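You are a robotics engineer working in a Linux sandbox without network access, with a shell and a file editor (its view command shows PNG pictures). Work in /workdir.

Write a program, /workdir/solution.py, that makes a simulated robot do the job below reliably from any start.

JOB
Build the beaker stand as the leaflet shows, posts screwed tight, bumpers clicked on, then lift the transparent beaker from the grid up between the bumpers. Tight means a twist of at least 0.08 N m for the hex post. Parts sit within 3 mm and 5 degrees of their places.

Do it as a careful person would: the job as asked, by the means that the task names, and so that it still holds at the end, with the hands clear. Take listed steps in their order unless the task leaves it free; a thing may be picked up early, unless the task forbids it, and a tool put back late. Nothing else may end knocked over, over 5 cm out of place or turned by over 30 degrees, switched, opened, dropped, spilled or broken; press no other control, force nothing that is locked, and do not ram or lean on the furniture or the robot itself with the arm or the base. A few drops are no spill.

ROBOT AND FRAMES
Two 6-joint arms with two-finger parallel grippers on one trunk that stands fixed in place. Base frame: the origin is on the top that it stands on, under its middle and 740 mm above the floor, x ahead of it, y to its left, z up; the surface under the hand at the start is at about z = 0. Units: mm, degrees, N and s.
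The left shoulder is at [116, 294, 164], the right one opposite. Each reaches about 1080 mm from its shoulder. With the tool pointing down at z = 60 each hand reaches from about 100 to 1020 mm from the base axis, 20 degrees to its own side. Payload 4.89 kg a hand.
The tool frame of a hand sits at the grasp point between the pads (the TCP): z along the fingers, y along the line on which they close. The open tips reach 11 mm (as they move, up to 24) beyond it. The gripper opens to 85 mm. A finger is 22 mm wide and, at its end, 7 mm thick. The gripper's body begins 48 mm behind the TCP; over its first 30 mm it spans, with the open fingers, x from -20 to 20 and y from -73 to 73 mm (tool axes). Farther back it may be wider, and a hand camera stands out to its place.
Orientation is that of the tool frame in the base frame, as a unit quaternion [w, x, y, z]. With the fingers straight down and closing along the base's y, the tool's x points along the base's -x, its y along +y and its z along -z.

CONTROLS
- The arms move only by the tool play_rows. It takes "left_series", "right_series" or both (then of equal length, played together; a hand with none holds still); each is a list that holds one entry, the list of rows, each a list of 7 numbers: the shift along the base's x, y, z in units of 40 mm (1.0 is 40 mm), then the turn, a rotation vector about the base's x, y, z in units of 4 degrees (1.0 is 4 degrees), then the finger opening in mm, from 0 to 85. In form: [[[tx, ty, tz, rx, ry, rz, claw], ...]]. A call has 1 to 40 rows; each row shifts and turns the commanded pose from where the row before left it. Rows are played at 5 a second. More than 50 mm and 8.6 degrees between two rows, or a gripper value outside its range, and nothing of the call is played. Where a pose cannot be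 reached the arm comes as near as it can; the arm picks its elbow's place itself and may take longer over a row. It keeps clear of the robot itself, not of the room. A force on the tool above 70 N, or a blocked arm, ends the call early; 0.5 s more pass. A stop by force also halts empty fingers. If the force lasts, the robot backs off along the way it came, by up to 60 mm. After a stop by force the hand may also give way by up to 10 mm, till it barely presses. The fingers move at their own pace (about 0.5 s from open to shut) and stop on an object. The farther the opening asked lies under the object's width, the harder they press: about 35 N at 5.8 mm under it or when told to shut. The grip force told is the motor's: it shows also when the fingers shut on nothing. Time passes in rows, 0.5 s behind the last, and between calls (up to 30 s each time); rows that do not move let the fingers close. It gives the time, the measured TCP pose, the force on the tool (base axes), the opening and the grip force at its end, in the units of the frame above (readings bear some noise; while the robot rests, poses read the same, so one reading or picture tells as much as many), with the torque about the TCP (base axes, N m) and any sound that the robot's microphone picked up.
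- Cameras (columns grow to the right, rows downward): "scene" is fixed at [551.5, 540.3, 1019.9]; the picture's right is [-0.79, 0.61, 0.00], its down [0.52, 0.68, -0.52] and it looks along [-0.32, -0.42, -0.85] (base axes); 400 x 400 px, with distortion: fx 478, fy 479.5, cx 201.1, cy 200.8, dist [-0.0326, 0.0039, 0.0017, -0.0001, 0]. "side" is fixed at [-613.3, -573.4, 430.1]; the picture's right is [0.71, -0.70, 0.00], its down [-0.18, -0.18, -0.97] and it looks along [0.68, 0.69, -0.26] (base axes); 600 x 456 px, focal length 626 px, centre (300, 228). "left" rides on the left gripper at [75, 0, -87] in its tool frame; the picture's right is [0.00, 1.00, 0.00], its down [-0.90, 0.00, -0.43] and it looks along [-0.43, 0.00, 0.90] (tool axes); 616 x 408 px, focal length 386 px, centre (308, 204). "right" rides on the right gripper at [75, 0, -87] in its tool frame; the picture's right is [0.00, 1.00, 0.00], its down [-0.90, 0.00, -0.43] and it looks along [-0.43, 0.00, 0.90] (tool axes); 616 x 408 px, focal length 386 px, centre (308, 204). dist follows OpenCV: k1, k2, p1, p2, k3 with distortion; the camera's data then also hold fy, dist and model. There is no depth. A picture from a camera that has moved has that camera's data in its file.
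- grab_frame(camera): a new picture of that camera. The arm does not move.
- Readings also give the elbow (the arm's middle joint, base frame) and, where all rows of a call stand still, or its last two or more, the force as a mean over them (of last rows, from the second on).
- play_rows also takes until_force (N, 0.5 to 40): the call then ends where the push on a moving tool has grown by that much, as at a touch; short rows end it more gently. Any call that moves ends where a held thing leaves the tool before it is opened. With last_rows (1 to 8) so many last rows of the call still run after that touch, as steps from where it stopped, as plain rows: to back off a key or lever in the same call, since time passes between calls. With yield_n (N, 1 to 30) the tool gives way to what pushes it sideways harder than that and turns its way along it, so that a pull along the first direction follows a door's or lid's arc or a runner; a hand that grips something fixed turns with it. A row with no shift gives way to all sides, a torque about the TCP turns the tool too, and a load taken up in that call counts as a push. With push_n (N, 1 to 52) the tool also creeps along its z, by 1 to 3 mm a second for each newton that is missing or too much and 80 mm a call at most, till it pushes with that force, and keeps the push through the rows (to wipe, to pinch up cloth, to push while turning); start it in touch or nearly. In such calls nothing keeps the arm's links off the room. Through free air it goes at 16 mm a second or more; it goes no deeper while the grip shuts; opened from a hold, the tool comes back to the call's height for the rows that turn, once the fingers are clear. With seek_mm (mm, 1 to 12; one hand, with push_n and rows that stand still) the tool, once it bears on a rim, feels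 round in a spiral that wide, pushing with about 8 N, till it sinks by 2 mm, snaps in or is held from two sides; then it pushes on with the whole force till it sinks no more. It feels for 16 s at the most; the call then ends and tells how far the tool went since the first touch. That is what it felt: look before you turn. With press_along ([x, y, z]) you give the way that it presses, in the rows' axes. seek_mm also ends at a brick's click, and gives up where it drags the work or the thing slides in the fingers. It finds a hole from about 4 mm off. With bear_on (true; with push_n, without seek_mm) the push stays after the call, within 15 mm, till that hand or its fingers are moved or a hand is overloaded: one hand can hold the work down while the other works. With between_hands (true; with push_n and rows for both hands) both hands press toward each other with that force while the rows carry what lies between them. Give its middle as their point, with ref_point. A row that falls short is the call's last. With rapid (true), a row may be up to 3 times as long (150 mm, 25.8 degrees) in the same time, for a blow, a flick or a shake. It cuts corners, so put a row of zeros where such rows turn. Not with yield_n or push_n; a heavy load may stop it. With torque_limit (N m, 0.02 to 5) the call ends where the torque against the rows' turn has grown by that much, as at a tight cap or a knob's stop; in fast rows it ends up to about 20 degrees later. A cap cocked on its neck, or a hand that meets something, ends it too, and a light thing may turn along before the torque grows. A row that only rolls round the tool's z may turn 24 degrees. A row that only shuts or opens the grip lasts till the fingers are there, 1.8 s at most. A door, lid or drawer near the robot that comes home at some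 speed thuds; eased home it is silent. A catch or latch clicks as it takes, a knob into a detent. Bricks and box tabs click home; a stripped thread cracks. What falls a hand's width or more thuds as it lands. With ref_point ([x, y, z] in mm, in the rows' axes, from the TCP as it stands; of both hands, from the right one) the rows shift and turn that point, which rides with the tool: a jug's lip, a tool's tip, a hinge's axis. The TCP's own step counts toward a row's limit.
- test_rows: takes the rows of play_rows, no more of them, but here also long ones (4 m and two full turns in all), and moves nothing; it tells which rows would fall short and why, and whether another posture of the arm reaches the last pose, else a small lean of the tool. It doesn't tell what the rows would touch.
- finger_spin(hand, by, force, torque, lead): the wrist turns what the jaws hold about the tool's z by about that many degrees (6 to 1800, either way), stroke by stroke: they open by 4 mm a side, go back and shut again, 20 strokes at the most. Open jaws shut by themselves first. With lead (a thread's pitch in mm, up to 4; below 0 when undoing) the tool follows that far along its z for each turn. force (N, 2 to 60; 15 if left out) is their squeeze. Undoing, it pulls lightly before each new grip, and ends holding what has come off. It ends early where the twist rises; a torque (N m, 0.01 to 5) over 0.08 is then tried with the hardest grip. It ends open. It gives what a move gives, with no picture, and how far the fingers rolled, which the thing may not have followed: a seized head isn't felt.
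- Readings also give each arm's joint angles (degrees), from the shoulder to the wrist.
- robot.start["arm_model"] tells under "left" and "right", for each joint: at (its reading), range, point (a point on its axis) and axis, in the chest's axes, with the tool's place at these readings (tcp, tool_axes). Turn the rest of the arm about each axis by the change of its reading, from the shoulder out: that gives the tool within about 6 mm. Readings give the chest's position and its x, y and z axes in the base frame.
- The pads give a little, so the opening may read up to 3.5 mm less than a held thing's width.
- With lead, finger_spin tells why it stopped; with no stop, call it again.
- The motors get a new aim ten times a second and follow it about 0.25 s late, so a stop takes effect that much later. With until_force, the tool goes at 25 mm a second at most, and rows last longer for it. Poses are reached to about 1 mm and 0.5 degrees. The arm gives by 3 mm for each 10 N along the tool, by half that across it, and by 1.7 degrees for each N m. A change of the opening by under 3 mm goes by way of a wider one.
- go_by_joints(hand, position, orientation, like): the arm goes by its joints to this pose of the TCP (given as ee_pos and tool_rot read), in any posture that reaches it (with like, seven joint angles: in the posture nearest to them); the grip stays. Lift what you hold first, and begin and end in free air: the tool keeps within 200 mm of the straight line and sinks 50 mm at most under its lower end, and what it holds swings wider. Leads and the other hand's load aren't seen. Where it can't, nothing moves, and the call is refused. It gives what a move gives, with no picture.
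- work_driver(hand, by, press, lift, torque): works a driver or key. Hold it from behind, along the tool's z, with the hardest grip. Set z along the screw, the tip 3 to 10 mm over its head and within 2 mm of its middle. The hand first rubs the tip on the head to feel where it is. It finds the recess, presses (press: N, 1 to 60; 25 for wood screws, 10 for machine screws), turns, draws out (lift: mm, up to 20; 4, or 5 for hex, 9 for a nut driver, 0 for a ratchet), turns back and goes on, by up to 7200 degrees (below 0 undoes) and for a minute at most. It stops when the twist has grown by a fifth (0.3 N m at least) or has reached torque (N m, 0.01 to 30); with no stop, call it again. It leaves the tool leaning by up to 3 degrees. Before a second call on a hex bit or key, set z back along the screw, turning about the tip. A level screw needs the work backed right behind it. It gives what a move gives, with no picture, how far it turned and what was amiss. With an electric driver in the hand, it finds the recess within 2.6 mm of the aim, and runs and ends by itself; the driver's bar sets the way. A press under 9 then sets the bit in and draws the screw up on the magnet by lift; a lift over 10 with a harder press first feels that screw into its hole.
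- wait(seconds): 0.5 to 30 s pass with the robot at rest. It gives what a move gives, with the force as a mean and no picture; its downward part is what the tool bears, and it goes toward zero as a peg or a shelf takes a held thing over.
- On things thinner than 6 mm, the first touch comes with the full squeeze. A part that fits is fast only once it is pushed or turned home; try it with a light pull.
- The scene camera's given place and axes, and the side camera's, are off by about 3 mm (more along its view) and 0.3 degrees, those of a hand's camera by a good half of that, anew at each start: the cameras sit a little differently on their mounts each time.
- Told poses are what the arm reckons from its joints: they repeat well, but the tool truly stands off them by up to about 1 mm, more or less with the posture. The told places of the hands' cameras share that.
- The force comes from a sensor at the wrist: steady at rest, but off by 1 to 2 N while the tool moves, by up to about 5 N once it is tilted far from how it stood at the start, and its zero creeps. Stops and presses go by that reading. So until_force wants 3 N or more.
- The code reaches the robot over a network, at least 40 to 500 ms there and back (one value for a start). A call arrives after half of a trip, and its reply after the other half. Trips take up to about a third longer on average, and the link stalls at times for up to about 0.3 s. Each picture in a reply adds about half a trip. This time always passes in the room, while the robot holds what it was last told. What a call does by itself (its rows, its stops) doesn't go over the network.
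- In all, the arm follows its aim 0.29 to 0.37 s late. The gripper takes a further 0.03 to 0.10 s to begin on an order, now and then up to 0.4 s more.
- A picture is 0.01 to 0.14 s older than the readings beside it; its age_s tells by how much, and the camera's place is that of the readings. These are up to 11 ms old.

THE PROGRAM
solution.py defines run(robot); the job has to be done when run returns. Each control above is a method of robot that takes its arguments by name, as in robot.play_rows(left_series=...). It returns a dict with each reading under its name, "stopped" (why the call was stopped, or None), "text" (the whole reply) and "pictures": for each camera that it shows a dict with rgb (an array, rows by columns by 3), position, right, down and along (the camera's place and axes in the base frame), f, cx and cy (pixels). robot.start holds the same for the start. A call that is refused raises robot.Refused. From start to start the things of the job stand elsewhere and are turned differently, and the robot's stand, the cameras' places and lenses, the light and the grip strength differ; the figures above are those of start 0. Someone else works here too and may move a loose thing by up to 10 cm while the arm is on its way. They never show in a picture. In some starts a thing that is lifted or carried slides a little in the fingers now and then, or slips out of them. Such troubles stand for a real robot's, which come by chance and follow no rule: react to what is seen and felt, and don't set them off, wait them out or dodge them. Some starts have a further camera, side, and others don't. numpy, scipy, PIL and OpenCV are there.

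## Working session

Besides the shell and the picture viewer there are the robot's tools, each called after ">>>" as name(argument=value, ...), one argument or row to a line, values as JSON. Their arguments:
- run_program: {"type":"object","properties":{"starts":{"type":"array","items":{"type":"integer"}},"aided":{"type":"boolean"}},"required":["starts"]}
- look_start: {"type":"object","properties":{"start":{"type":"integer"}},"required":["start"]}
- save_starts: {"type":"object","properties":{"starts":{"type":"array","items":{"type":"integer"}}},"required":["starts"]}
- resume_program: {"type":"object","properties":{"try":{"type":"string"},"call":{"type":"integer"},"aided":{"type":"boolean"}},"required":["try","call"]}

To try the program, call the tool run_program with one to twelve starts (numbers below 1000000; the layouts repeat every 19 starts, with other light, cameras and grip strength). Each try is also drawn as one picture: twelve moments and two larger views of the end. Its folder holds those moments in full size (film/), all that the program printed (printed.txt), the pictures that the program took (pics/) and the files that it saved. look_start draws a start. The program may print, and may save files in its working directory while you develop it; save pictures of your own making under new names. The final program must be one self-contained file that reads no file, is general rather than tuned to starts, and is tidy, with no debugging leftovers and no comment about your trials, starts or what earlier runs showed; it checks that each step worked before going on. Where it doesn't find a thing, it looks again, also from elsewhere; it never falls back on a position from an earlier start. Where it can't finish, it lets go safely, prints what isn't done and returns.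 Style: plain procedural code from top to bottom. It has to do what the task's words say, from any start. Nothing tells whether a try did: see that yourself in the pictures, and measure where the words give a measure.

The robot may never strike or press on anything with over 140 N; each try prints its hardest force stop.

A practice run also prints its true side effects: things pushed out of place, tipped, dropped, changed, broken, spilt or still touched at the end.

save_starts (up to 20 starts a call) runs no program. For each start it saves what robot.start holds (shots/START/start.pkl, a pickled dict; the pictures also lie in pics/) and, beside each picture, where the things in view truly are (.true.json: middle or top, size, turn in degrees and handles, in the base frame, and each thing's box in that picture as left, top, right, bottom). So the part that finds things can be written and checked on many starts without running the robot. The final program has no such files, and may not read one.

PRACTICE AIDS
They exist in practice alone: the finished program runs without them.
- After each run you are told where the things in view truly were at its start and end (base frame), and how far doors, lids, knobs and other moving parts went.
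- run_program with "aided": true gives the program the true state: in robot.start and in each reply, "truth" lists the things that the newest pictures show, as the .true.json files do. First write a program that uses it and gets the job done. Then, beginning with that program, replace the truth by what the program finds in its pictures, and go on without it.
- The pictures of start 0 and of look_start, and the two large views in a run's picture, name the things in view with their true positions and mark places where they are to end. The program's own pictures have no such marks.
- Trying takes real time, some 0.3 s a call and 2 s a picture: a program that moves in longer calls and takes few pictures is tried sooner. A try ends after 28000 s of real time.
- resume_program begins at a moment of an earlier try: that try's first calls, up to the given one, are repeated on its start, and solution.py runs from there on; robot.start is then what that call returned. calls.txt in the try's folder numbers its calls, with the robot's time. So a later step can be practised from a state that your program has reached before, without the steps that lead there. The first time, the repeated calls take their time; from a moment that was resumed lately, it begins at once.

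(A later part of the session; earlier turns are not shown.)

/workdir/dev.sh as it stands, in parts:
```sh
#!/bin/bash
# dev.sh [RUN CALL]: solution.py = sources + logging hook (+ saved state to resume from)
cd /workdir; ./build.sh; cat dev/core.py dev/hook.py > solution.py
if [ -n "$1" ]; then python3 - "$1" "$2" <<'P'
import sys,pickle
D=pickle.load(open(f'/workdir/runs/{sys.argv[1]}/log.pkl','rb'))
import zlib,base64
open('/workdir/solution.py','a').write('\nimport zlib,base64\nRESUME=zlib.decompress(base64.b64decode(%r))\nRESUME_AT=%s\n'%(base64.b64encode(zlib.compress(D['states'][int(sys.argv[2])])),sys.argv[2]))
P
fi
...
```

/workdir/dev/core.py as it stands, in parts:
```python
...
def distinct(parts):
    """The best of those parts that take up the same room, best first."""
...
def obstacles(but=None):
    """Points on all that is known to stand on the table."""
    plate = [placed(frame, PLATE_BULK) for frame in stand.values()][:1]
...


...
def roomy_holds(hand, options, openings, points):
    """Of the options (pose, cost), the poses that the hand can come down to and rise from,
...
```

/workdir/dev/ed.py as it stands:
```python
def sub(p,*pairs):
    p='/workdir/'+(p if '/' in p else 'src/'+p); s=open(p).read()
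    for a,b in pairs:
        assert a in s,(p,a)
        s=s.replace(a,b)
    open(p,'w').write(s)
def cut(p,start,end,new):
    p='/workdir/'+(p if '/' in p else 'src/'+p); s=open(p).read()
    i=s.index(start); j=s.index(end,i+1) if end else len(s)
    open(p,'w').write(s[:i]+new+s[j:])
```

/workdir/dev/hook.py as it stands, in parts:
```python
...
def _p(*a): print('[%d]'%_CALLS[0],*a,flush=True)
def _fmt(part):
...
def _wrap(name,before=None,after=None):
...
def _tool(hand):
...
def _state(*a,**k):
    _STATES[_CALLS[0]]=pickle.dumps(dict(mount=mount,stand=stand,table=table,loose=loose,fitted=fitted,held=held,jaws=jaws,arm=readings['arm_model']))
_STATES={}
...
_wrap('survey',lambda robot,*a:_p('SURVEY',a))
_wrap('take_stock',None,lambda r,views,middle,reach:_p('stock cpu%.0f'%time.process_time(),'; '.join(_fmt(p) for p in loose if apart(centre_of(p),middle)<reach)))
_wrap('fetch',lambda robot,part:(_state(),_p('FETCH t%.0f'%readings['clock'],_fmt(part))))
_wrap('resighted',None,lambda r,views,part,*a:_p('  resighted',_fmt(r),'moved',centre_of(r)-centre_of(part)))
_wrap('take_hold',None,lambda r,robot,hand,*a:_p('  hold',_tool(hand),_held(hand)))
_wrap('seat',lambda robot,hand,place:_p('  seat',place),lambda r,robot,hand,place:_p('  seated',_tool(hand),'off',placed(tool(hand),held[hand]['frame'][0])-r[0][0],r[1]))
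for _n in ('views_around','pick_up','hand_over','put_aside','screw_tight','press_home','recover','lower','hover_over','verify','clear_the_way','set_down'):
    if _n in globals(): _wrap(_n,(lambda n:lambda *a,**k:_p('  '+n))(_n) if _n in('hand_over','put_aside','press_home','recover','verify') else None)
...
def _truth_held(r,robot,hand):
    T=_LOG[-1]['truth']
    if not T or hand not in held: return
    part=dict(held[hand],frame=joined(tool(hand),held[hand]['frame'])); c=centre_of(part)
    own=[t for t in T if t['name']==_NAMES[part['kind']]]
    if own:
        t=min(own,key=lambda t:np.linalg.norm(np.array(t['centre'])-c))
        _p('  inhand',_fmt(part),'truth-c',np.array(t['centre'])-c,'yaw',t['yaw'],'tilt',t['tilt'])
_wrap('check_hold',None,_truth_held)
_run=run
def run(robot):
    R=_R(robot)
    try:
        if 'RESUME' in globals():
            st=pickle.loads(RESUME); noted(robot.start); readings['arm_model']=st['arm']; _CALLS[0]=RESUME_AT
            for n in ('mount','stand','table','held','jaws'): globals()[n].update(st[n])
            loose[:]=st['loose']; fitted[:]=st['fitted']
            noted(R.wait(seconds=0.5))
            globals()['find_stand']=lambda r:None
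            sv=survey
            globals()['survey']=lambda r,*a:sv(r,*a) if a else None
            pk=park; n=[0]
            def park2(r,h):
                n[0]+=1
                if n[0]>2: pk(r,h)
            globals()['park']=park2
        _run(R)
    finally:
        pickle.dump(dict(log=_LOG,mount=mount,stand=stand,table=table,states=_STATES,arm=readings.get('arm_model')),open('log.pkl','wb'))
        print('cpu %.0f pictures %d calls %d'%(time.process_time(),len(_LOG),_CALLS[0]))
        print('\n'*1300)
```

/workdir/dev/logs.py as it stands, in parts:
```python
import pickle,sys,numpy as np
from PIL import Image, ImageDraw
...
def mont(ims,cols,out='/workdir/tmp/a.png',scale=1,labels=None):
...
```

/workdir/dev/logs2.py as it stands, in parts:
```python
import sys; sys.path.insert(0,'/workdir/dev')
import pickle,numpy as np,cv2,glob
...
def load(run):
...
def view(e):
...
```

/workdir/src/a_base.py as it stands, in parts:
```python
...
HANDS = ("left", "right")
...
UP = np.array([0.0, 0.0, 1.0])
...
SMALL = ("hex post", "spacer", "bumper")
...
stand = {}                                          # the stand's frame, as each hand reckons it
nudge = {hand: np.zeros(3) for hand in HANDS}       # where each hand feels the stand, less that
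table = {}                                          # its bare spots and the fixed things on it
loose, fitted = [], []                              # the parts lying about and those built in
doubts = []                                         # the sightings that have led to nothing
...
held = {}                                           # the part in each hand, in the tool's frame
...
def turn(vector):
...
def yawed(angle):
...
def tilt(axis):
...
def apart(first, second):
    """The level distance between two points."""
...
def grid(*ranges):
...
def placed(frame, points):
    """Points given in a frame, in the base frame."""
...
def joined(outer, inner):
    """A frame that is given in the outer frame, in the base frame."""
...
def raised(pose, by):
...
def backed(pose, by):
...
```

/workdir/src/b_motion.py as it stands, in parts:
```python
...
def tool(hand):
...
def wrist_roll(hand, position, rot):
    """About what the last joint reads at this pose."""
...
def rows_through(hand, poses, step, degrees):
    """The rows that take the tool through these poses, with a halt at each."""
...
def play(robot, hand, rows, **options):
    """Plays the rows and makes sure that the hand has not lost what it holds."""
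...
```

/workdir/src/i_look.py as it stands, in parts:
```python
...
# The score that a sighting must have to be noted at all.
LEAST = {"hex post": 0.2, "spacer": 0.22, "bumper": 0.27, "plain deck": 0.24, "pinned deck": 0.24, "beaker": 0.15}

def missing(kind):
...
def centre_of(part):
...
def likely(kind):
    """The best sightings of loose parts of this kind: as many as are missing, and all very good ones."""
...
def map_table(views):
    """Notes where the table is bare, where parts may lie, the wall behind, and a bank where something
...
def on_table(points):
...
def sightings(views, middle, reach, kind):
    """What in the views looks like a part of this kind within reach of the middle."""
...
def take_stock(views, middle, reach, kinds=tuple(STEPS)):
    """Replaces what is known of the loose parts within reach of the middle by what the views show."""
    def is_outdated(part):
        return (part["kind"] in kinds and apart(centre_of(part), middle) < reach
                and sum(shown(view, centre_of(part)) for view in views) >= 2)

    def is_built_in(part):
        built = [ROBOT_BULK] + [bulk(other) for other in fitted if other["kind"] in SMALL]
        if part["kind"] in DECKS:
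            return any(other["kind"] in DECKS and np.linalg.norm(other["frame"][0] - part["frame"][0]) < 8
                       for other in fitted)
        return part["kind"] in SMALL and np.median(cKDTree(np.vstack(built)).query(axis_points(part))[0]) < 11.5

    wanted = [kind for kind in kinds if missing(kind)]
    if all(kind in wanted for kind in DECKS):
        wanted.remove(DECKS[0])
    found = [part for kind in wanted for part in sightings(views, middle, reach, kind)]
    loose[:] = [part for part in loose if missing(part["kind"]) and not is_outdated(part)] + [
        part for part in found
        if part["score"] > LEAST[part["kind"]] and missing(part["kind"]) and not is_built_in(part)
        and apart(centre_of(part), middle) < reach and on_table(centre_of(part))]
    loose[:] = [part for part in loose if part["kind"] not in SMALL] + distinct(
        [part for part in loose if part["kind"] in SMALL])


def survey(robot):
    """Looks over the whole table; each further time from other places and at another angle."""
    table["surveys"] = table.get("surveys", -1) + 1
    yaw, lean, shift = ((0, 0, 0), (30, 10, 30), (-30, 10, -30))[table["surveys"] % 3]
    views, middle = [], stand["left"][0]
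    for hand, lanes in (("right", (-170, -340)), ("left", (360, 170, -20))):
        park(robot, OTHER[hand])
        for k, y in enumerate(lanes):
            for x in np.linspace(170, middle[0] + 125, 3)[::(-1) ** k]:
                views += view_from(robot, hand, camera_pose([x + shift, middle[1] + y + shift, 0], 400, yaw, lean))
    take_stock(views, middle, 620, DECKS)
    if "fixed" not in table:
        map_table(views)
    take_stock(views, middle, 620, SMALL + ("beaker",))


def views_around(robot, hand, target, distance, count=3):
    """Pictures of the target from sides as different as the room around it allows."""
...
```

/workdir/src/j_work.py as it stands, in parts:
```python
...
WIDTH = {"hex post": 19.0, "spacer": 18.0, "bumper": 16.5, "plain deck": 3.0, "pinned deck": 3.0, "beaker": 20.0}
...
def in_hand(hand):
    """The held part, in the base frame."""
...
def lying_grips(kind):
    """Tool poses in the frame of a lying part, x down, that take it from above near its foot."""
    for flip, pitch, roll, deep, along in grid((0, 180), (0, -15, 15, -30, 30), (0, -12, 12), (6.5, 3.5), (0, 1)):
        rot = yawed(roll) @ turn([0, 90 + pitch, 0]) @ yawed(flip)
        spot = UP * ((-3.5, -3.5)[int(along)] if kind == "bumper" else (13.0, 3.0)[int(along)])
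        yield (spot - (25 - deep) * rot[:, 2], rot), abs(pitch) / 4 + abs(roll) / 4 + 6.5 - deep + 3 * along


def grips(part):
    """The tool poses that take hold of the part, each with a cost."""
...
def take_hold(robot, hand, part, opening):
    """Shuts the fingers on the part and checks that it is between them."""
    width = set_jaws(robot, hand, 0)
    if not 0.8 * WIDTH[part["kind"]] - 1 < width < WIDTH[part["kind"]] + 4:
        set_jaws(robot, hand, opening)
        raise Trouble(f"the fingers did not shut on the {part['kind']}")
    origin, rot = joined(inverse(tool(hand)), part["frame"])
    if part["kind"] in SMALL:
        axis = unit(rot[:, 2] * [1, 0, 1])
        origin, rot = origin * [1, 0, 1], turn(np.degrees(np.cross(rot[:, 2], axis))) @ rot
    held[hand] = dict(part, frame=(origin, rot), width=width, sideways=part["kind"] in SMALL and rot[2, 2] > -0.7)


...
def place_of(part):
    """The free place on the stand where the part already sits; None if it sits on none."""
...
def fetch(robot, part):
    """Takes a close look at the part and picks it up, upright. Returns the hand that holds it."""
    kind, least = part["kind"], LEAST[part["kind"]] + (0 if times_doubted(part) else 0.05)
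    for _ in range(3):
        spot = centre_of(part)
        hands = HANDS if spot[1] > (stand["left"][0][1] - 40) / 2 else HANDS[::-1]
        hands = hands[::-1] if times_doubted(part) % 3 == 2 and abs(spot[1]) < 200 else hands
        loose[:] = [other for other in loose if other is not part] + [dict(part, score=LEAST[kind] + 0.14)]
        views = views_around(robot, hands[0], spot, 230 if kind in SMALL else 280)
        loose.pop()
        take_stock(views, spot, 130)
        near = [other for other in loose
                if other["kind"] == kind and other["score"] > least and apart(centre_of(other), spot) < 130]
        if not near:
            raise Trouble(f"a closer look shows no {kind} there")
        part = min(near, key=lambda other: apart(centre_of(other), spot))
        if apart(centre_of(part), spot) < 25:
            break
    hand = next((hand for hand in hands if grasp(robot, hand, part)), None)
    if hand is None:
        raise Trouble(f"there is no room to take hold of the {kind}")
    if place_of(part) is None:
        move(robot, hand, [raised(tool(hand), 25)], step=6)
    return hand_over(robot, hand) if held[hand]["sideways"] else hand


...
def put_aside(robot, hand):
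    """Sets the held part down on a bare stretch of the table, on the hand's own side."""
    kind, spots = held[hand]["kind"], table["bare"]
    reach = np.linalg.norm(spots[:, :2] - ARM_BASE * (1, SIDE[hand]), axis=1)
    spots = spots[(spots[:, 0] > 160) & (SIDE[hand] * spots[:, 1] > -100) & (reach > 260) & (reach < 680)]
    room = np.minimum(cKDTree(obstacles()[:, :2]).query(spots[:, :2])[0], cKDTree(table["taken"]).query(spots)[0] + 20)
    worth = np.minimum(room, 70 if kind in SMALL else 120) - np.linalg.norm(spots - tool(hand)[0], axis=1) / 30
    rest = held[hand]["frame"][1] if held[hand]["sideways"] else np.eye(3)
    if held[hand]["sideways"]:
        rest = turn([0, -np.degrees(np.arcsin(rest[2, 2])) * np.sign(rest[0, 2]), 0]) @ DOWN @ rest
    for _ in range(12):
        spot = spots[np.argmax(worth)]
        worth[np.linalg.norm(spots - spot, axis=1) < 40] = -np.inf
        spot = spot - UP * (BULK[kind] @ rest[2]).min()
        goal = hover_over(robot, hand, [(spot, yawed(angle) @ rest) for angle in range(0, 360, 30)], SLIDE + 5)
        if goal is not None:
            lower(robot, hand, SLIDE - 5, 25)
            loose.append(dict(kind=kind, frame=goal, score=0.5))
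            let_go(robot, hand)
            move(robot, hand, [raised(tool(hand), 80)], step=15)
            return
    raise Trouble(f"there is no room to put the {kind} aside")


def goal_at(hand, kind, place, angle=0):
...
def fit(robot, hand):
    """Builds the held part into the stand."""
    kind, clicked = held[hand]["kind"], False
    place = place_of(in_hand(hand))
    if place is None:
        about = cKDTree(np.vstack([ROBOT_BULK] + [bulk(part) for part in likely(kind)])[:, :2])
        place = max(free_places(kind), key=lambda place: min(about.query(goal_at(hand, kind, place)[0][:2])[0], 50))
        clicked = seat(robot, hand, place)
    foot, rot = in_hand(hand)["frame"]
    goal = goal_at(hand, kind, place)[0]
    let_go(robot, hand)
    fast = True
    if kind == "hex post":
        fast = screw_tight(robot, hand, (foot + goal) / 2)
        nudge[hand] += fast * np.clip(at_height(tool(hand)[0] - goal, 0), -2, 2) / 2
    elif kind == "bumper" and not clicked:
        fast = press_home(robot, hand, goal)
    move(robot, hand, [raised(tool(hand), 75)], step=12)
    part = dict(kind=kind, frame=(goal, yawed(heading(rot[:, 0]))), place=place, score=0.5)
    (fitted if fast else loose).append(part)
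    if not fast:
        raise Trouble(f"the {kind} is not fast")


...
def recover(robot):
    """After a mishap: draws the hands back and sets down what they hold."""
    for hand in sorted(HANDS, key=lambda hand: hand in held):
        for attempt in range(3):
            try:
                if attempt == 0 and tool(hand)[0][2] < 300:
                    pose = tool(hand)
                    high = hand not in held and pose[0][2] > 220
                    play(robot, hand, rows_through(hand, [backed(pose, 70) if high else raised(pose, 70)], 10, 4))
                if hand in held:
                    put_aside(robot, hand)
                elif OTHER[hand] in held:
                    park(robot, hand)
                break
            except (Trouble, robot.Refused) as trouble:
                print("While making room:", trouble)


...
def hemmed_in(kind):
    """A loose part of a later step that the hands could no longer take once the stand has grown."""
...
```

```bash
cd /workdir && python3 - <<'E'
import sys; sys.path.insert(0,'dev')
from ed import *
sub('j_work.py',('''        loose[:] = [other for other in loose if other is not part] + [dict(part, score=LEAST[kind] + 0.14)]
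        views = views_around(robot, hands[0], spot, 230 if kind in SMALL else 280)
        loose.pop()
''','''        views = views_around(robot, hands[0], spot, 230 if kind in SMALL else 280)
        loose[:] = [other for other in loose if other is not part]
'''),
('''turn([0, -np.degrees(np.arcsin(rest[2, 2])) * np.sign(rest[0, 2]), 0])''','''turn([0, np.degrees(np.arctan(rest[2, 2] / rest[0, 2])), 0])'''),
('''    held[hand] = dict(part, frame=(origin, rot), width=width, sideways=part["kind"] in SMALL and rot[2, 2] > -0.7)''',
'''    held[hand] = dict(kind=part["kind"], frame=(origin, rot), width=width, place=place_of(part),
                      sideways=part["kind"] in SMALL and rot[2, 2] > -0.7)'''),
('    if place_of(part) is None:','    if held[hand]["place"] is None:'),
('''    kind, clicked = held[hand]["kind"], False
    place = place_of(in_hand(hand))
''','''    kind, place, clicked = held[hand]["kind"], held[hand]["place"], False
'''),
('''                if attempt == 0 and tool(hand)[0][2] < 300:
                    pose = tool(hand)
                    high = hand not in held and pose[0][2] > 220
                    play(robot, hand, rows_through(hand, [backed(pose, 70) if high else raised(pose, 70)], 10, 4))
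''','''                pose = tool(hand)
                if attempt == 0 and pose[0][2] < 370:
                    high = hand not in held and pose[0][2] > 220
                    play(robot, hand, rows_through(hand, [backed(pose, 70) if high else raised(pose, 70)], 10, 4))
'''),
('''        spot = UP * ((-3.5, -3.5)[int(along)] if kind == "bumper" else (13.0, 3.0)[int(along)])
        yield (spot - (25 - deep) * rot[:, 2], rot), abs(pitch) / 4 + abs(roll) / 4 + 6.5 - deep + 3 * along
''','''        cost = abs(pitch) / 4 + abs(roll) / 4 + 6.5 - deep + (spots[0] - along) / 3
        yield (along * UP - (25 - deep) * rot[:, 2], rot), cost
'''),
('''    for flip, pitch, roll, deep, along in grid((0, 180), (0, -15, 15, -30, 30), (0, -12, 12), (6.5, 3.5), (0, 1)):
''','''    spots = (-3.5,) if kind == "bumper" else (13.0, 3.0)
    for flip, pitch, roll, deep, along in grid((0, 180), (0, -15, 15, -30, 30), (0, -12, 12), (6.5, 3.5), spots):
'''))
cut('i_look.py','    found = [part for kind in wanted','def survey(','''    found = [part for kind in wanted for part in sightings(views, middle, reach, kind)
             if part["score"] > LEAST[part["kind"]] and missing(part["kind"]) and not is_built_in(part)
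             and apart(centre_of(part), middle) < reach and on_table(centre_of(part))]
    single = [part["kind"] for part in found if part["kind"] not in SMALL]
    parts = found + [part for part in loose
                     if missing(part["kind"]) and part["kind"] not in single and not is_outdated(part)]
    loose[:] = [part for part in parts if part["kind"] not in SMALL] + distinct(
        [part for part in parts if part["kind"] in SMALL])


''')
h='dev/hook.py'
sub(h,("dict(mount=mount,stand=stand,table=table,loose=loose,fitted=fitted,held=held,jaws=jaws,","dict(mount=mount,stand=stand,table=table,loose=loose,fitted=fitted,held=held,jaws=jaws,nudge=nudge,doubts=doubts,"),
("('mount','stand','table','held','jaws')","('mount','stand','table','held','jaws','nudge')"),
("fitted[:]=st['fitted']","fitted[:]=st['fitted']; doubts[:]=st['doubts']"),
("lambda r,views,middle,reach:_p('stock","lambda r,views,middle,reach,*k:_p('stock"),
("""_p('  seated',_tool(hand),'off',placed(tool(hand),held[hand]['frame'][0])-r[0][0],r[1]))""","""_p('  seated',_tool(hand),'off',in_hand(hand)['frame'][0]-goal_at(hand,held[hand]['kind'],place)[0],r,'nudge',nudge[hand]))"""),
("'views_around','pick_up',","'views_around','grasp','park','hemmed_in',"),
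("""            sv=survey
            globals()['survey']=lambda r,*a:sv(r,*a) if a else None
""","""            sv=survey
            def sv2(r): globals()['survey']=sv
            globals()['survey']=sv2
            bd=build; first=[1]
            def bd2(r,k):
                if missing(k) or not first: first.clear(); bd(r,k)
            globals()['build']=bd2
"""),
("_wrap('resighted',None,lambda r,views,part,*a:_p('  resighted',","_wrap('resighted',None,lambda r,views,part,*a:_p('  resighted',_STACK[-2],"),
("""        _p('  inhand',_fmt(part),'truth-c',""","""        _p('  inhand',_fmt(part),'slid',held[hand]['frame'][0]-_BEFORE[0],'truth-c',"""),
("_wrap('check_hold',None,_truth_held)","_BEFORE=[0]\n_wrap('check_hold',lambda robot,hand:_BEFORE.__setitem__(0,held[hand]['frame'][0]),_truth_held)"),
("    if not T or hand not in held: return\n","    if not T: return _p('  inhand slid',held[hand]['frame'][0]-_BEFORE[0])\n"),
("print('\\n'*1300)","print(' '*1400)"))
E
./dev.sh; cat > tmp/d5.py <<'E'
import sys; sys.path.insert(0,'/workdir/dev')
from logs2 import *
import time
def draw(name):
    T=C.table; im=np.zeros((860,1560,3),np.uint8)
    def px(p): return (int(780-p[1]),int(p[0]+30))
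    for p in T['open'].data: cv2.circle(im,px(p),3,(60,60,60),-1)
    for p in T['bare']: cv2.circle(im,px(p),2,(0,120,0),-1)
    P=C.obstacles(); P=P[np.argsort(P[:,2])]
    for p in P: cv2.circle(im,px(p),2,(int(max(0,255-p[2])),int(min(255,60+p[2])),int(min(255,max(0,p[2]*2)))),-1)
    cv2.putText(im,name,(10,40),0,1.2,(255,255,255),2)
    return im[...,::-1]
ims=[]
for run in sys.argv[1:]:
    D=load(run); E=[e for e in D['log'] if e['stack']==['survey'] and e['call']<80]; V=[view(e) for e in E]
    C.table.clear(); C.loose.clear(); C.fitted.clear(); C.held.clear(); m=C.stand['left'][0]; t=time.time()
    C.take_stock(V,m,620,C.DECKS); C.map_table(V); C.take_stock(V,m,620,C.SMALL+('beaker',))
    print(run,'%.0fs'%(time.time()-t),m,'edge',C.table['open'].data.min(0),C.table['open'].data.max(0))
    for k in C.STEPS: print('  ',k,' '.join('%.2f'%p['score']+('' if C.tilt(p['frame'][1][:,2])<15 else 'L') for p in C.loose if p['kind']==k),end=';')
    t=time.time(); h=C.hemmed_in('hex post'); print('\n   hemmed',h and (h['kind'],C.centre_of(h)),'%.1fs'%(time.time()-t))
    for p in [p for k in C.STEPS for p in C.likely(k)]:
        n=[len(C.roomy_holds(h,C.grips(p),(C.WIDTH[p['kind']]+16,C.WIDTH[p['kind']]),C.obstacles(but=p))) for h in C.HANDS]
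        if min(n)<4: print('   tight',p['kind'],C.centre_of(p),n)
    ims.append(draw(run))
mont(ims,2,scale=0.42)
E
python3 tmp/d5.py 016_start2 016_start4 016_start6 016_start13
```

```text
016_start2 44s [317.9   0.5  12.3] edge [  20. -608.] [692. 560.]
   hex post 0.36 0.34 0.33 0.31 0.30L 0.22L;   plain deck 0.52;   spacer 0.42 0.42 0.41 0.38;   pinned deck 0.44;   bumper 0.60 0.58 0.45 0.45;   beaker 0.27;
   hemmed ('bumper', array([296.7,  94.1,  10.3])) 4.7s
   tight beaker [ 321.9 -166.5   91.4] [2, 1]
016_start4 45s [368.4  99.7  12.4] edge [  20. -504.] [700. 704.]
   hex post 0.35 0.35 0.33 0.33 0.26L 0.22L 0.22L;   plain deck 0.37;   spacer 0.41 0.41 0.41 0.41 0.30L;   pinned deck 0.46;   bumper 0.58 0.58 0.52 0.50;   beaker 0.29;
   hemmed None 3.1s
   tight beaker [373.3 -58.6  90.2] [2, 1]
016_start6 42s [367.6 -50.3  12.5] edge [  20. -656.] [700. 520.]
   hex post 0.31 0.31 0.30 0.26 0.23L 0.22L;   plain deck 0.45;   spacer 0.36 0.32L 0.31 0.28;   pinned deck 0.48;   bumper 0.49 0.43 0.42 0.42;   beaker 0.25;
   hemmed None 8.3s
   tight beaker [ 367.4 -213.5   92.2] [2, 2]
016_start13 47s [367.3   0.1  12. ] edge [  20. -608.] [700. 608.]
   hex post 0.39 0.34 0.34 0.34 0.22L;   plain deck 0.44;   spacer 0.40 0.39 0.38 0.33L 0.27L;   pinned deck 0.46;   bumper 0.56 0.55 0.54 0.49;   beaker 0.27;
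   hemmed None 1.4s
   tight beaker [ 375.4 -162.3   91. ] [2, 1]
```

View /workdir/tmp/a.png

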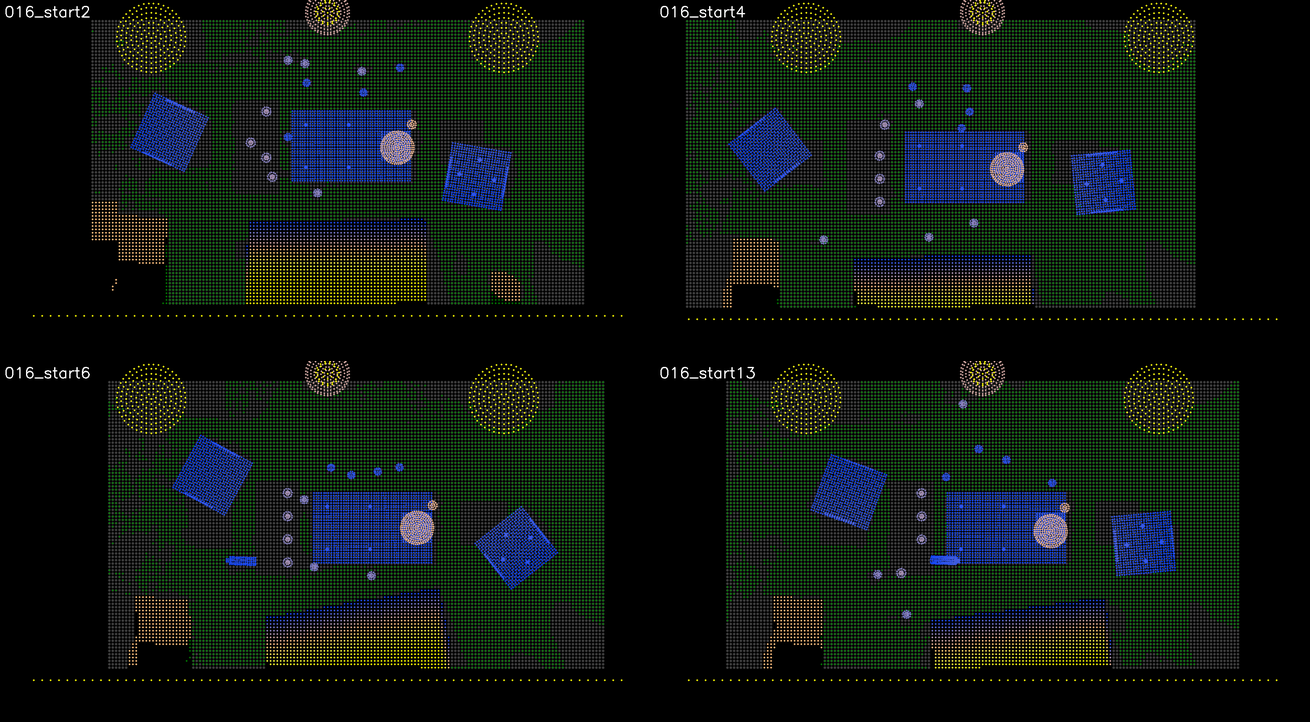

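```bash
cd /workdir
cat > tmp/d6.py <<'E'
import sys; sys.path.insert(0,'/workdir/dev')
from logs2 import *
D=load('016_start2'); print(D['arm']['left']['range'] if 'range' in D['arm']['left'] else D['arm']['left'])
for sx,sy in ((268,50),(268,-100),(318,0),(368,-100),(368,0),(368,100)):
    o=[]
    for h in C.HANDS:
        for flip in (180,0):
            r=[]
            for org,yaw in (((sx,sy-162,31),35),((sx,sy,138.7),45)):
                p=C.joined((np.array(org,float),C.yawed(yaw)),(C.HANDLE_FOOT+20*C.UP,C.yawed(flip)@C.DOWN)); r.append(round(C.wrist_roll(h,*p)))
            o.append((h[0],flip,r))
    print(sx,sy,o)
E
python3 tmp/d6.py; grep -n "hand\|flip\|yaw" dev/x5.py | head -20
```

```text
[[-170.0, 170.0], [-95.0, 112.0], [0.0, 0.0], [2.0, 164.0], [-66.0, 273.0], [-170.0, 170.0], [-175.0, 175.0]]
268 50 [('l', 180, [-83, -83]), ('l', 0, [97, 97]), ('r', 180, [-179, -172]), ('r', 0, [1, 8])]
268 -100 [('l', 180, [-77, -73]), ('l', 0, [103, 107]), ('r', 180, [143, 171]), ('r', 0, [-37, -9])]
318 0 [('l', 180, [-85, -84]), ('l', 0, [95, 96]), ('r', 180, [167, 178]), ('r', 0, [-13, -2])]
368 -100 [('l', 180, [-84, -82]), ('l', 0, [96, 98]), ('r', 180, [144, 162]), ('r', 0, [-36, -18])]
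368 0 [('l', 180, [-88, -88]), ('l', 0, [92, 92]), ('r', 180, [164, 174]), ('r', 0, [-16, -6])]
368 100 [('l', 180, [-94, -97]), ('l', 0, [86, 83]), ('r', 180, [178, -177]), ('r', 0, [-2, 3])]
11:    for yaw,lean in ((0,0),(70,20),(-70,20)):
12:        go(robot,h,camera_pose([350,-170,80],260,yaw,lean),260)
13:        vs.append(snap(robot,h,'v%d'%yaw))
16:    R=F[1]@DOWN@yawed(180); p=placed(F,[-65,0,70])
22:    goal=placed(S,[0,0,126]),S[1]@yawed(45)
28:    for yaw,lean in ((0,0),(70,20),(-70,20)):
29:        go(robot,h,camera_pose(placed(S,[0,0,170]),280,yaw,lean),300)
30:        vs.append(snap(robot,h,'w%d'%yaw))
```

```bash
cd /workdir && python3 - <<'E'
import sys; sys.path.insert(0,'dev')
from ed import *
sub('j_work.py',('hands = HANDS if spot[1] >','hands = HANDS if kind == "beaker" or spot[1] >'))
E
./dev.sh
```

```text
(no output)
```

>>> run_program(
  starts=[2,3,6,13],
  aided=true,
)

```text
start 2: the program ran to its end; ended at 1413 s after 658 calls; force stops 0; side effects: none; picture: runs/017_start2/film.png
truly, at the start (base frame, mm): brass spacer middle [121.0, 52.0, 35.0], turned 115.0 degrees; brass spacer middle [113.0, 93.0, 35.0], turned 34.0 degrees; brass spacer middle [140.0, -83.0, 35.0], turned -152.0 degrees; brass spacer middle [430.0, 23.0, 35.0], turned 0.0 degrees; plain deck middle [285.0, 377.0, 23.0], turned 114.0 degrees; pinned deck middle [392.0, -356.0, 20.0], turned -170.0 degrees; small transparent beaker middle [306.0, -175.0, 72.0], turned 34.0 degrees; hex post middle [236.0, 145.0, 44.0], turned -90.0 degrees; hex post middle [310.0, 182.0, 44.0], turned -88.0 degrees; hex post middle [346.0, 145.0, 44.0], turned -90.0 degrees; hex post middle [391.0, 131.0, 44.0], turned -77.0 degrees; guide bumper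 middle [167.0, 49.0, 11.0], turned -95.0 degrees; guide bumper middle [296.0, 93.0, 11.0], turned -89.0 degrees; guide bumper middle [190.0, -87.0, 11.0], turned 74.0 degrees; guide bumper middle [131.0, -173.0, 11.0], turned 5.0 degrees; tape measure middle [638.0, -420.0, 33.0], turned -65.0 degrees
truly, at the end (base frame, mm): brass spacer middle [268.0, -51.0, 110.0], turned 160.0 degrees; brass spacer middle [267.0, 50.0, 110.0], turned -41.0 degrees; brass spacer middle [369.0, 51.0, 110.0], turned 103.0 degrees; brass spacer middle [369.0, -51.0, 110.0], turned -135.0 degrees; plain deck middle [319.0, -1.0, 82.0], turned -90.0 degrees; pinned deck middle [318.0, 0.0, 145.0], turned -90.0 degrees; small transparent beaker middle [305.0, -13.0, 180.0], turned 46.0 degrees; hex post middle [267.0, -51.0, 51.0], turned -90.0 degrees; hex post middle [267.0, 51.0, 51.0], turned -150.0 degrees; hex post middle [369.0, -51.0, 51.0], turned -90.0 degrees; hex post middle [369.0, 51.0, 51.0], turned -90.0 degrees; guide bumper middle [318.0, 43.0, 151.0], turned -79.0 degrees; guide bumper middle [276.0, 0.0, 151.0], turned -13.0 degrees; guide bumper middle [361.0, 0.0, 151.0], turned 44.0 degrees; guide bumper middle [319.0, -42.0, 151.0], turned 5.0 degrees; kitchen roll middle [648.0, -770.0, 115.0], turned -90.0 degrees
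617]   resighted verify bumper [275.8   0.5 149.6] t0 y-15 s0.53 moved [-0.4  0.  -1.1]
[617] FETCH t1344 beaker [ 319.8 -163.2   89.8] t0 y35 s0.27
[629] stock cpu102 beaker [ 320.4 -165.5   91. ] t0 y33 s0.25
[633]   resighted grasp beaker [ 320.  -163.4   91. ] t0 y35 s0.26 moved [-0.4  2.1  0. ]
[635]   hold left [ 265.6 -200.7   85.5] lean [0.  0.3] yaw -147 beaker [65.8 -0.1 54.3] ax [-0.003, -0.003, -1.0] w17.2
[636]   seat [0. 0.]
[640]   resighted check_hold beaker [317.3  -1.1 258.6] t3 y44 s0.26 moved [-0.1 -0.4  0.3]
[640]   inhand beaker [317.3  -1.1 258.6] t3 y44 s0.00 slid [ 1.3  1.7 -1.7] truth-c [-11.3 -11.9 -20.6] yaw 45.0 tilt 0
[642]    ['lower'] l [272.4, -46.4, 196.8] F [-0.2, -1.6, 0.5] o 17.2 ['stopped in row 38 (left hand): the force on the tool changed by as muc']
[642]   seated left [272.4 -46.4 196.8] lean [-0.8  2.4] yaw -134 off [ 0.4 -0.6  3.2] False nudge [-0.3 -0.3  0. ]
[644]   verify
[656]   resighted verify beaker [316.2   0.8 199.5] t0 y47 s0.25 moved [-1.9  0.3  1.1]
The stand is built and the beaker stands on it.
cpu 102 pictures 126 calls 658

start 3: the program ran to its end; ended at 1609 s after 927 calls; force stops 0; side effects: none; picture: runs/017_start3/film.png
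truly, at the start (base frame, mm): brass spacer middle [499.0, 215.0, 35.0], turned -9.0 degrees; brass spacer middle [423.0, -37.0, 35.0], turned -122.0 degrees; brass spacer middle [428.0, -87.0, 35.0], turned -129.0 degrees; brass spacer middle [437.0, 319.0, 35.0], turned -103.0 degrees; plain deck middle [271.0, 282.0, 25.0], turned 146.0 degrees; pinned deck middle [345.0, -436.0, 20.0], turned -90.0 degrees; small transparent beaker middle [303.0, -223.0, 72.0], turned 35.0 degrees; hex post middle [235.0, 95.0, 44.0], turned -90.0 degrees; hex post middle [296.0, 82.0, 44.0], turned -103.0 degrees; hex post middle [345.0, 95.0, 44.0], turned -90.0 degrees; hex post middle [385.0, 96.0, 44.0], turned -82.0 degrees; guide bumper middle [226.0, 21.0, 11.0], turned -14.0 degrees; guide bumper middle [164.0, -72.0, 11.0], turned 85.0 degrees; guide bumper middle [141.0, -113.0, 11.0], turned -53.0 degrees; guide bumper middle [197.0, -158.0, 11.0], turned 52.0 degrees; leaflet middle [618.0, -81.0, 133.0], turned -88.0 degrees
truly, at the end (base frame, mm): brass spacer middle [267.0, -101.0, 110.0], turned -35.0 degrees; brass spacer middle [369.0, -101.0, 110.0], turned -137.0 degrees; brass spacer middle [369.0, 1.0, 110.0], turned 16.0 degrees; brass spacer middle [267.0, 0.0, 110.0], turned -57.0 degrees; plain deck middle [318.0, -49.0, 82.0], turned 90.0 degrees; pinned deck middle [318.0, -50.0, 145.0], turned 90.0 degrees; small transparent beaker middle [531.0, -409.0, 41.0], turned -179.0 degrees; hex post middle [267.0, 1.0, 51.0], turned -30.0 degrees; hex post middle [369.0, -101.0, 51.0], turned -90.0 degrees; hex post middle [369.0, 1.0, 51.0], turned -150.0 degrees; hex post middle [267.0, -101.0, 51.0], turned -89.0 degrees; guide bumper middle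 [275.0, -50.0, 151.0], turned 121.0 degrees; guide bumper middle [360.0, -50.0, 151.0], turned 25.0 degrees; guide bumper middle [318.0, -92.0, 151.0], turned -68.0 degrees; guide bumper middle [318.0, -7.0, 151.0], turned 67.0 degrees; kitchen roll middle [648.0, -820.0, 115.0], turned -90.0 degrees
ts end (1 is at the shoulder); short by 139.0 mm and 13.0 degrees; no clear posture reaches t
[923]   test: left hand would fall short: row 5, 6 (row 5: joint 3 at its end (1 is at the shoulder); short by 50.0 mm and 5.0 degrees; no clear posture reaches the
[924]   test: left hand would fall short: row 5, 6 (row 5: joint 3 at its end (1 is at the shoulder); short by 61.0 mm and 7.0 degrees; no clear posture reaches the
[925]   test: left hand would fall short: row 6, 7 (row 6: joint 3 at its end (1 is at the shoulder); short by 74.0 mm and 10.0 degrees; no clear posture reaches th
[926]   test: left hand would fall short: row 6, 7 (row 6: joint 3 at its end (1 is at the shoulder); short by 133.0 mm and 26.0 degrees; no clear posture reaches t
[927]   test: left hand would fall short: row 6, 7 (row 6: joint 3 at its end (1 is at the shoulder); short by 86.0 mm and 12.0 degrees; no clear posture reaches th
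Trying again: the left hand finds no place to look from
[927]   recover
Stopped: too many tries with the beaker
[927]   recover
Not done: 1 x beaker
cpu 129 pictures 141 calls 927

start 6: the program ran to its end; ended at 5063 s after 2869 calls; force stops 0; side effects: none; picture: runs/017_start6/film.png
truly, at the start (base frame, mm): brass spacer middle [461.0, 32.0, 35.0], turned 145.0 degrees; brass spacer middle [481.0, -104.0, 35.0], turned 6.0 degrees; brass spacer middle [447.0, 207.0, 9.0], turned 2.0 degrees; brass spacer middle [301.0, 56.0, 35.0], turned -8.0 degrees; plain deck middle [242.0, 275.0, 18.0], turned 118.0 degrees; pinned deck middle [417.0, -450.0, 20.0], turned -38.0 degrees; small transparent beaker middle [353.0, -223.0, 72.0], turned 35.0 degrees; hex post middle [286.0, 95.0, 44.0], turned -90.0 degrees; hex post middle [341.0, 95.0, 44.0], turned -90.0 degrees; hex post middle [396.0, 95.0, 44.0], turned -90.0 degrees; hex post middle [451.0, 95.0, 44.0], turned -90.0 degrees; guide bumper middle [224.0, -8.0, 11.0], turned 92.0 degrees; guide bumper middle [242.0, -57.0, 11.0], turned -104.0 degrees; guide bumper middle [224.0, -171.0, 11.0], turned 100.0 degrees; guide bumper middle [233.0, -119.0, 11.0], turned -139.0 degrees; tape measure middle [688.0, -470.0, 33.0], turned -65.0 degrees
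truly, at the end (base frame, mm): brass spacer middle [418.0, -101.0, 110.0], turned 85.0 degrees; brass spacer middle [317.0, -101.0, 110.0], turned -39.0 degrees; brass spacer middle [321.0, 6.0, 115.0], turned 98.0 degrees; brass spacer middle [418.0, 1.0, 110.0], turned 33.0 degrees; plain deck middle [368.0, -50.0, 82.0], turned 90.0 degrees; pinned deck middle [417.0, -450.0, 20.0], turned -38.0 degrees; small transparent beaker middle [353.0, -223.0, 72.0], turned 35.0 degrees; hex post middle [317.0, 1.0, 51.0], turned -90.0 degrees; hex post middle [419.0, 1.0, 51.0], turned -91.0 degrees; hex post middle [419.0, -101.0, 51.0], turned -150.0 degrees; hex post middle [317.0, -101.0, 51.0], turned -90.0 degrees; guide bumper middle [224.0, -8.0, 11.0], turned 92.0 degrees; guide bumper middle [242.0, -57.0, 11.0], turned -104.0 degrees; guide bumper middle [224.0, -171.0, 11.0], turned 100.0 degrees; guide bumper middle [233.0, -119.0, 11.0], turned -139.0 degrees; leaflet middle [639.0, -74.0, 133.0], turned -100.0 degrees
95.7 -504.1   20.5] t76 y164 s0.30
[2803] SURVEY ()
[2867] stock cpu990 pinned deck [ 415.6 -450.    14.6] t9 y-128 s0.48; beaker [ 367.4 -214.3   90.3] t0 y34 s0.27; bumper [ 223.3 -171.4   10.7] t0 y0 s0.51; bumper [223.4  -8.4  10.2] t0 y0 s0.49; bumper [ 231.9 -119.5   10.3] t0 y0 s0.47; bumper [241.3 -56.9  10.5] t0 y0 s0.47; bumper [ 695.7 -504.1   20.5] t76 y164 s0.30
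[2867] stock cpu1004 beaker [ 368.2 -214.2   89.7] t0 y34 s0.26; pinned deck [ 415.6 -450.    14.6] t9 y-128 s0.48; bumper [241.4 -56.9  10.4] t0 y0 s0.47; bumper [223.7  -8.4   9.8] t0 y0 s0.44; bumper [ 223.2 -171.6   10.1] t0 y0 s0.41; bumper [ 233.  -119.6   10.1] t0 y0 s0.41; bumper [ 695.7 -504.1   20.5] t76 y164 s0.30; spacer [569.7 496.4  80. ] t82 y1 s0.28
Trying again: no spacer is to be seen
[2867]   recover
Stopped: too many tries with the spacer
[2868]   recover
[2869]    ['recover'] l [561.0, -68.6, 370.9] F [0.4, 1.6, 1.2] o 85.3 ['left hand out of reach, approached as far as the arm can: row 3 (row 3']
Not done: 1 x spacer, 1 x pinned deck, 4 x bumper, 1 x beaker
cpu 1005 pictures 638 calls 2869

start 13: the program ran to its end; ended at 1461 s after 740 calls; force stops 0; side effects: none; picture: runs/017_start13/film.png
truly, at the start (base frame, mm): brass spacer middle [445.0, 88.0, 20.0], turned 31.0 degrees; brass spacer middle [73.0, 46.0, 35.0], turned -153.0 degrees; brass spacer middle [574.0, 181.0, 35.0], turned -120.0 degrees; brass spacer middle [479.0, 250.0, 35.0], turned -177.0 degrees; plain deck middle [282.0, 318.0, 21.0], turned -70.0 degrees; pinned deck middle [405.0, -385.0, 21.0], turned -5.0 degrees; small transparent beaker middle [360.0, -170.0, 72.0], turned 33.0 degrees; hex post middle [286.0, 145.0, 44.0], turned -90.0 degrees; hex post middle [341.0, 145.0, 44.0], turned -90.0 degrees; hex post middle [396.0, 145.0, 44.0], turned -90.0 degrees; hex post middle [476.0, 193.0, 44.0], turned -88.0 degrees; guide bumper middle [180.0, 9.0, 11.0], turned 120.0 degrees; guide bumper middle [247.0, 86.0, 11.0], turned -47.0 degrees; guide bumper middle [205.0, -57.0, 11.0], turned -94.0 degrees; guide bumper middle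 [260.0, -166.0, 11.0], turned -115.0 degrees; leaflet middle [656.0, -94.0, 133.0], turned -98.0 degrees
truly, at the end (base frame, mm): brass spacer middle [418.0, 50.0, 110.0], turned 13.0 degrees; brass spacer middle [317.0, 51.0, 110.0], turned 27.0 degrees; brass spacer middle [317.0, -51.0, 110.0], turned -149.0 degrees; brass spacer middle [419.0, -51.0, 110.0], turned 48.0 degrees; plain deck middle [368.0, 0.0, 82.0], turned -89.0 degrees; pinned deck middle [369.0, 0.0, 145.0], turned 90.0 degrees; small transparent beaker middle [357.0, -11.0, 180.0], turned 44.0 degrees; hex post middle [317.0, -51.0, 51.0], turned -150.0 degrees; hex post middle [419.0, -51.0, 51.0], turned -150.0 degrees; hex post middle [419.0, 51.0, 51.0], turned 90.0 degrees; hex post middle [317.0, 51.0, 51.0], turned -93.0 degrees; guide bumper middle [369.0, -42.0, 151.0], turned 135.0 degrees; guide bumper middle [411.0, 0.0, 151.0], turned -36.0 degrees; guide bumper middle [368.0, 43.0, 151.0], turned -94.0 degrees; guide bumper middle [326.0, 0.0, 151.0], turned -99.0 degrees; piston middle [358.0, -845.0, 53.0], turned -90.0 degrees
 [ 377.2 -164.4   83.3] t0 y29 s0.21
[699] stock cpu96 beaker [ 374.6 -160.5   86.6] t0 y34 s0.27
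[699] FETCH t1390 beaker [ 374.6 -160.5   86.6] t0 y34 s0.27
[711] stock cpu97 beaker [ 374.2 -162.1   90.5] t0 y32 s0.26
[715]   resighted grasp beaker [ 373.4 -159.5   90.5] t0 y34 s0.25 moved [-0.8  2.6  0. ]
[717]   hold left [ 318.8 -195.5   85.5] lean [0.3 0.3] yaw -148 beaker [65.1  0.4 54.9] ax [-0.002, -0.007, -1.0] w17.3
[718]   seat [0. 0.]
[722]   resighted check_hold beaker [368.    1.  258.7] t4 y46 s0.37 moved [0.  0.3 0.1]
[722]   inhand beaker [368.    1.  258.7] t4 y46 s0.00 slid [-2.5 -0.2 -1.7] truth-c [-13.  -14.  -19.7] yaw 45.0 tilt 0
[724]    ['lower'] l [321.3, -46.6, 190.9] F [0.3, 0.4, 1.2] o 17.3 ['stopped in row 38 (left hand): the force on the tool changed by as muc']
[724]   seated left [321.3 -46.6 190.9] lean [ 3.  -2.4] yaw -135 off [0.  0.1 3.9] False nudge [ 0.6 -0.2  0. ]
[726]   verify
[738]   resighted verify beaker [368.2   2.5 197.6] t0 y46 s0.24 moved [ 0.8  2.3 -0.4]
The stand is built and the beaker stands on it.
cpu 98 pictures 147 calls 740
```

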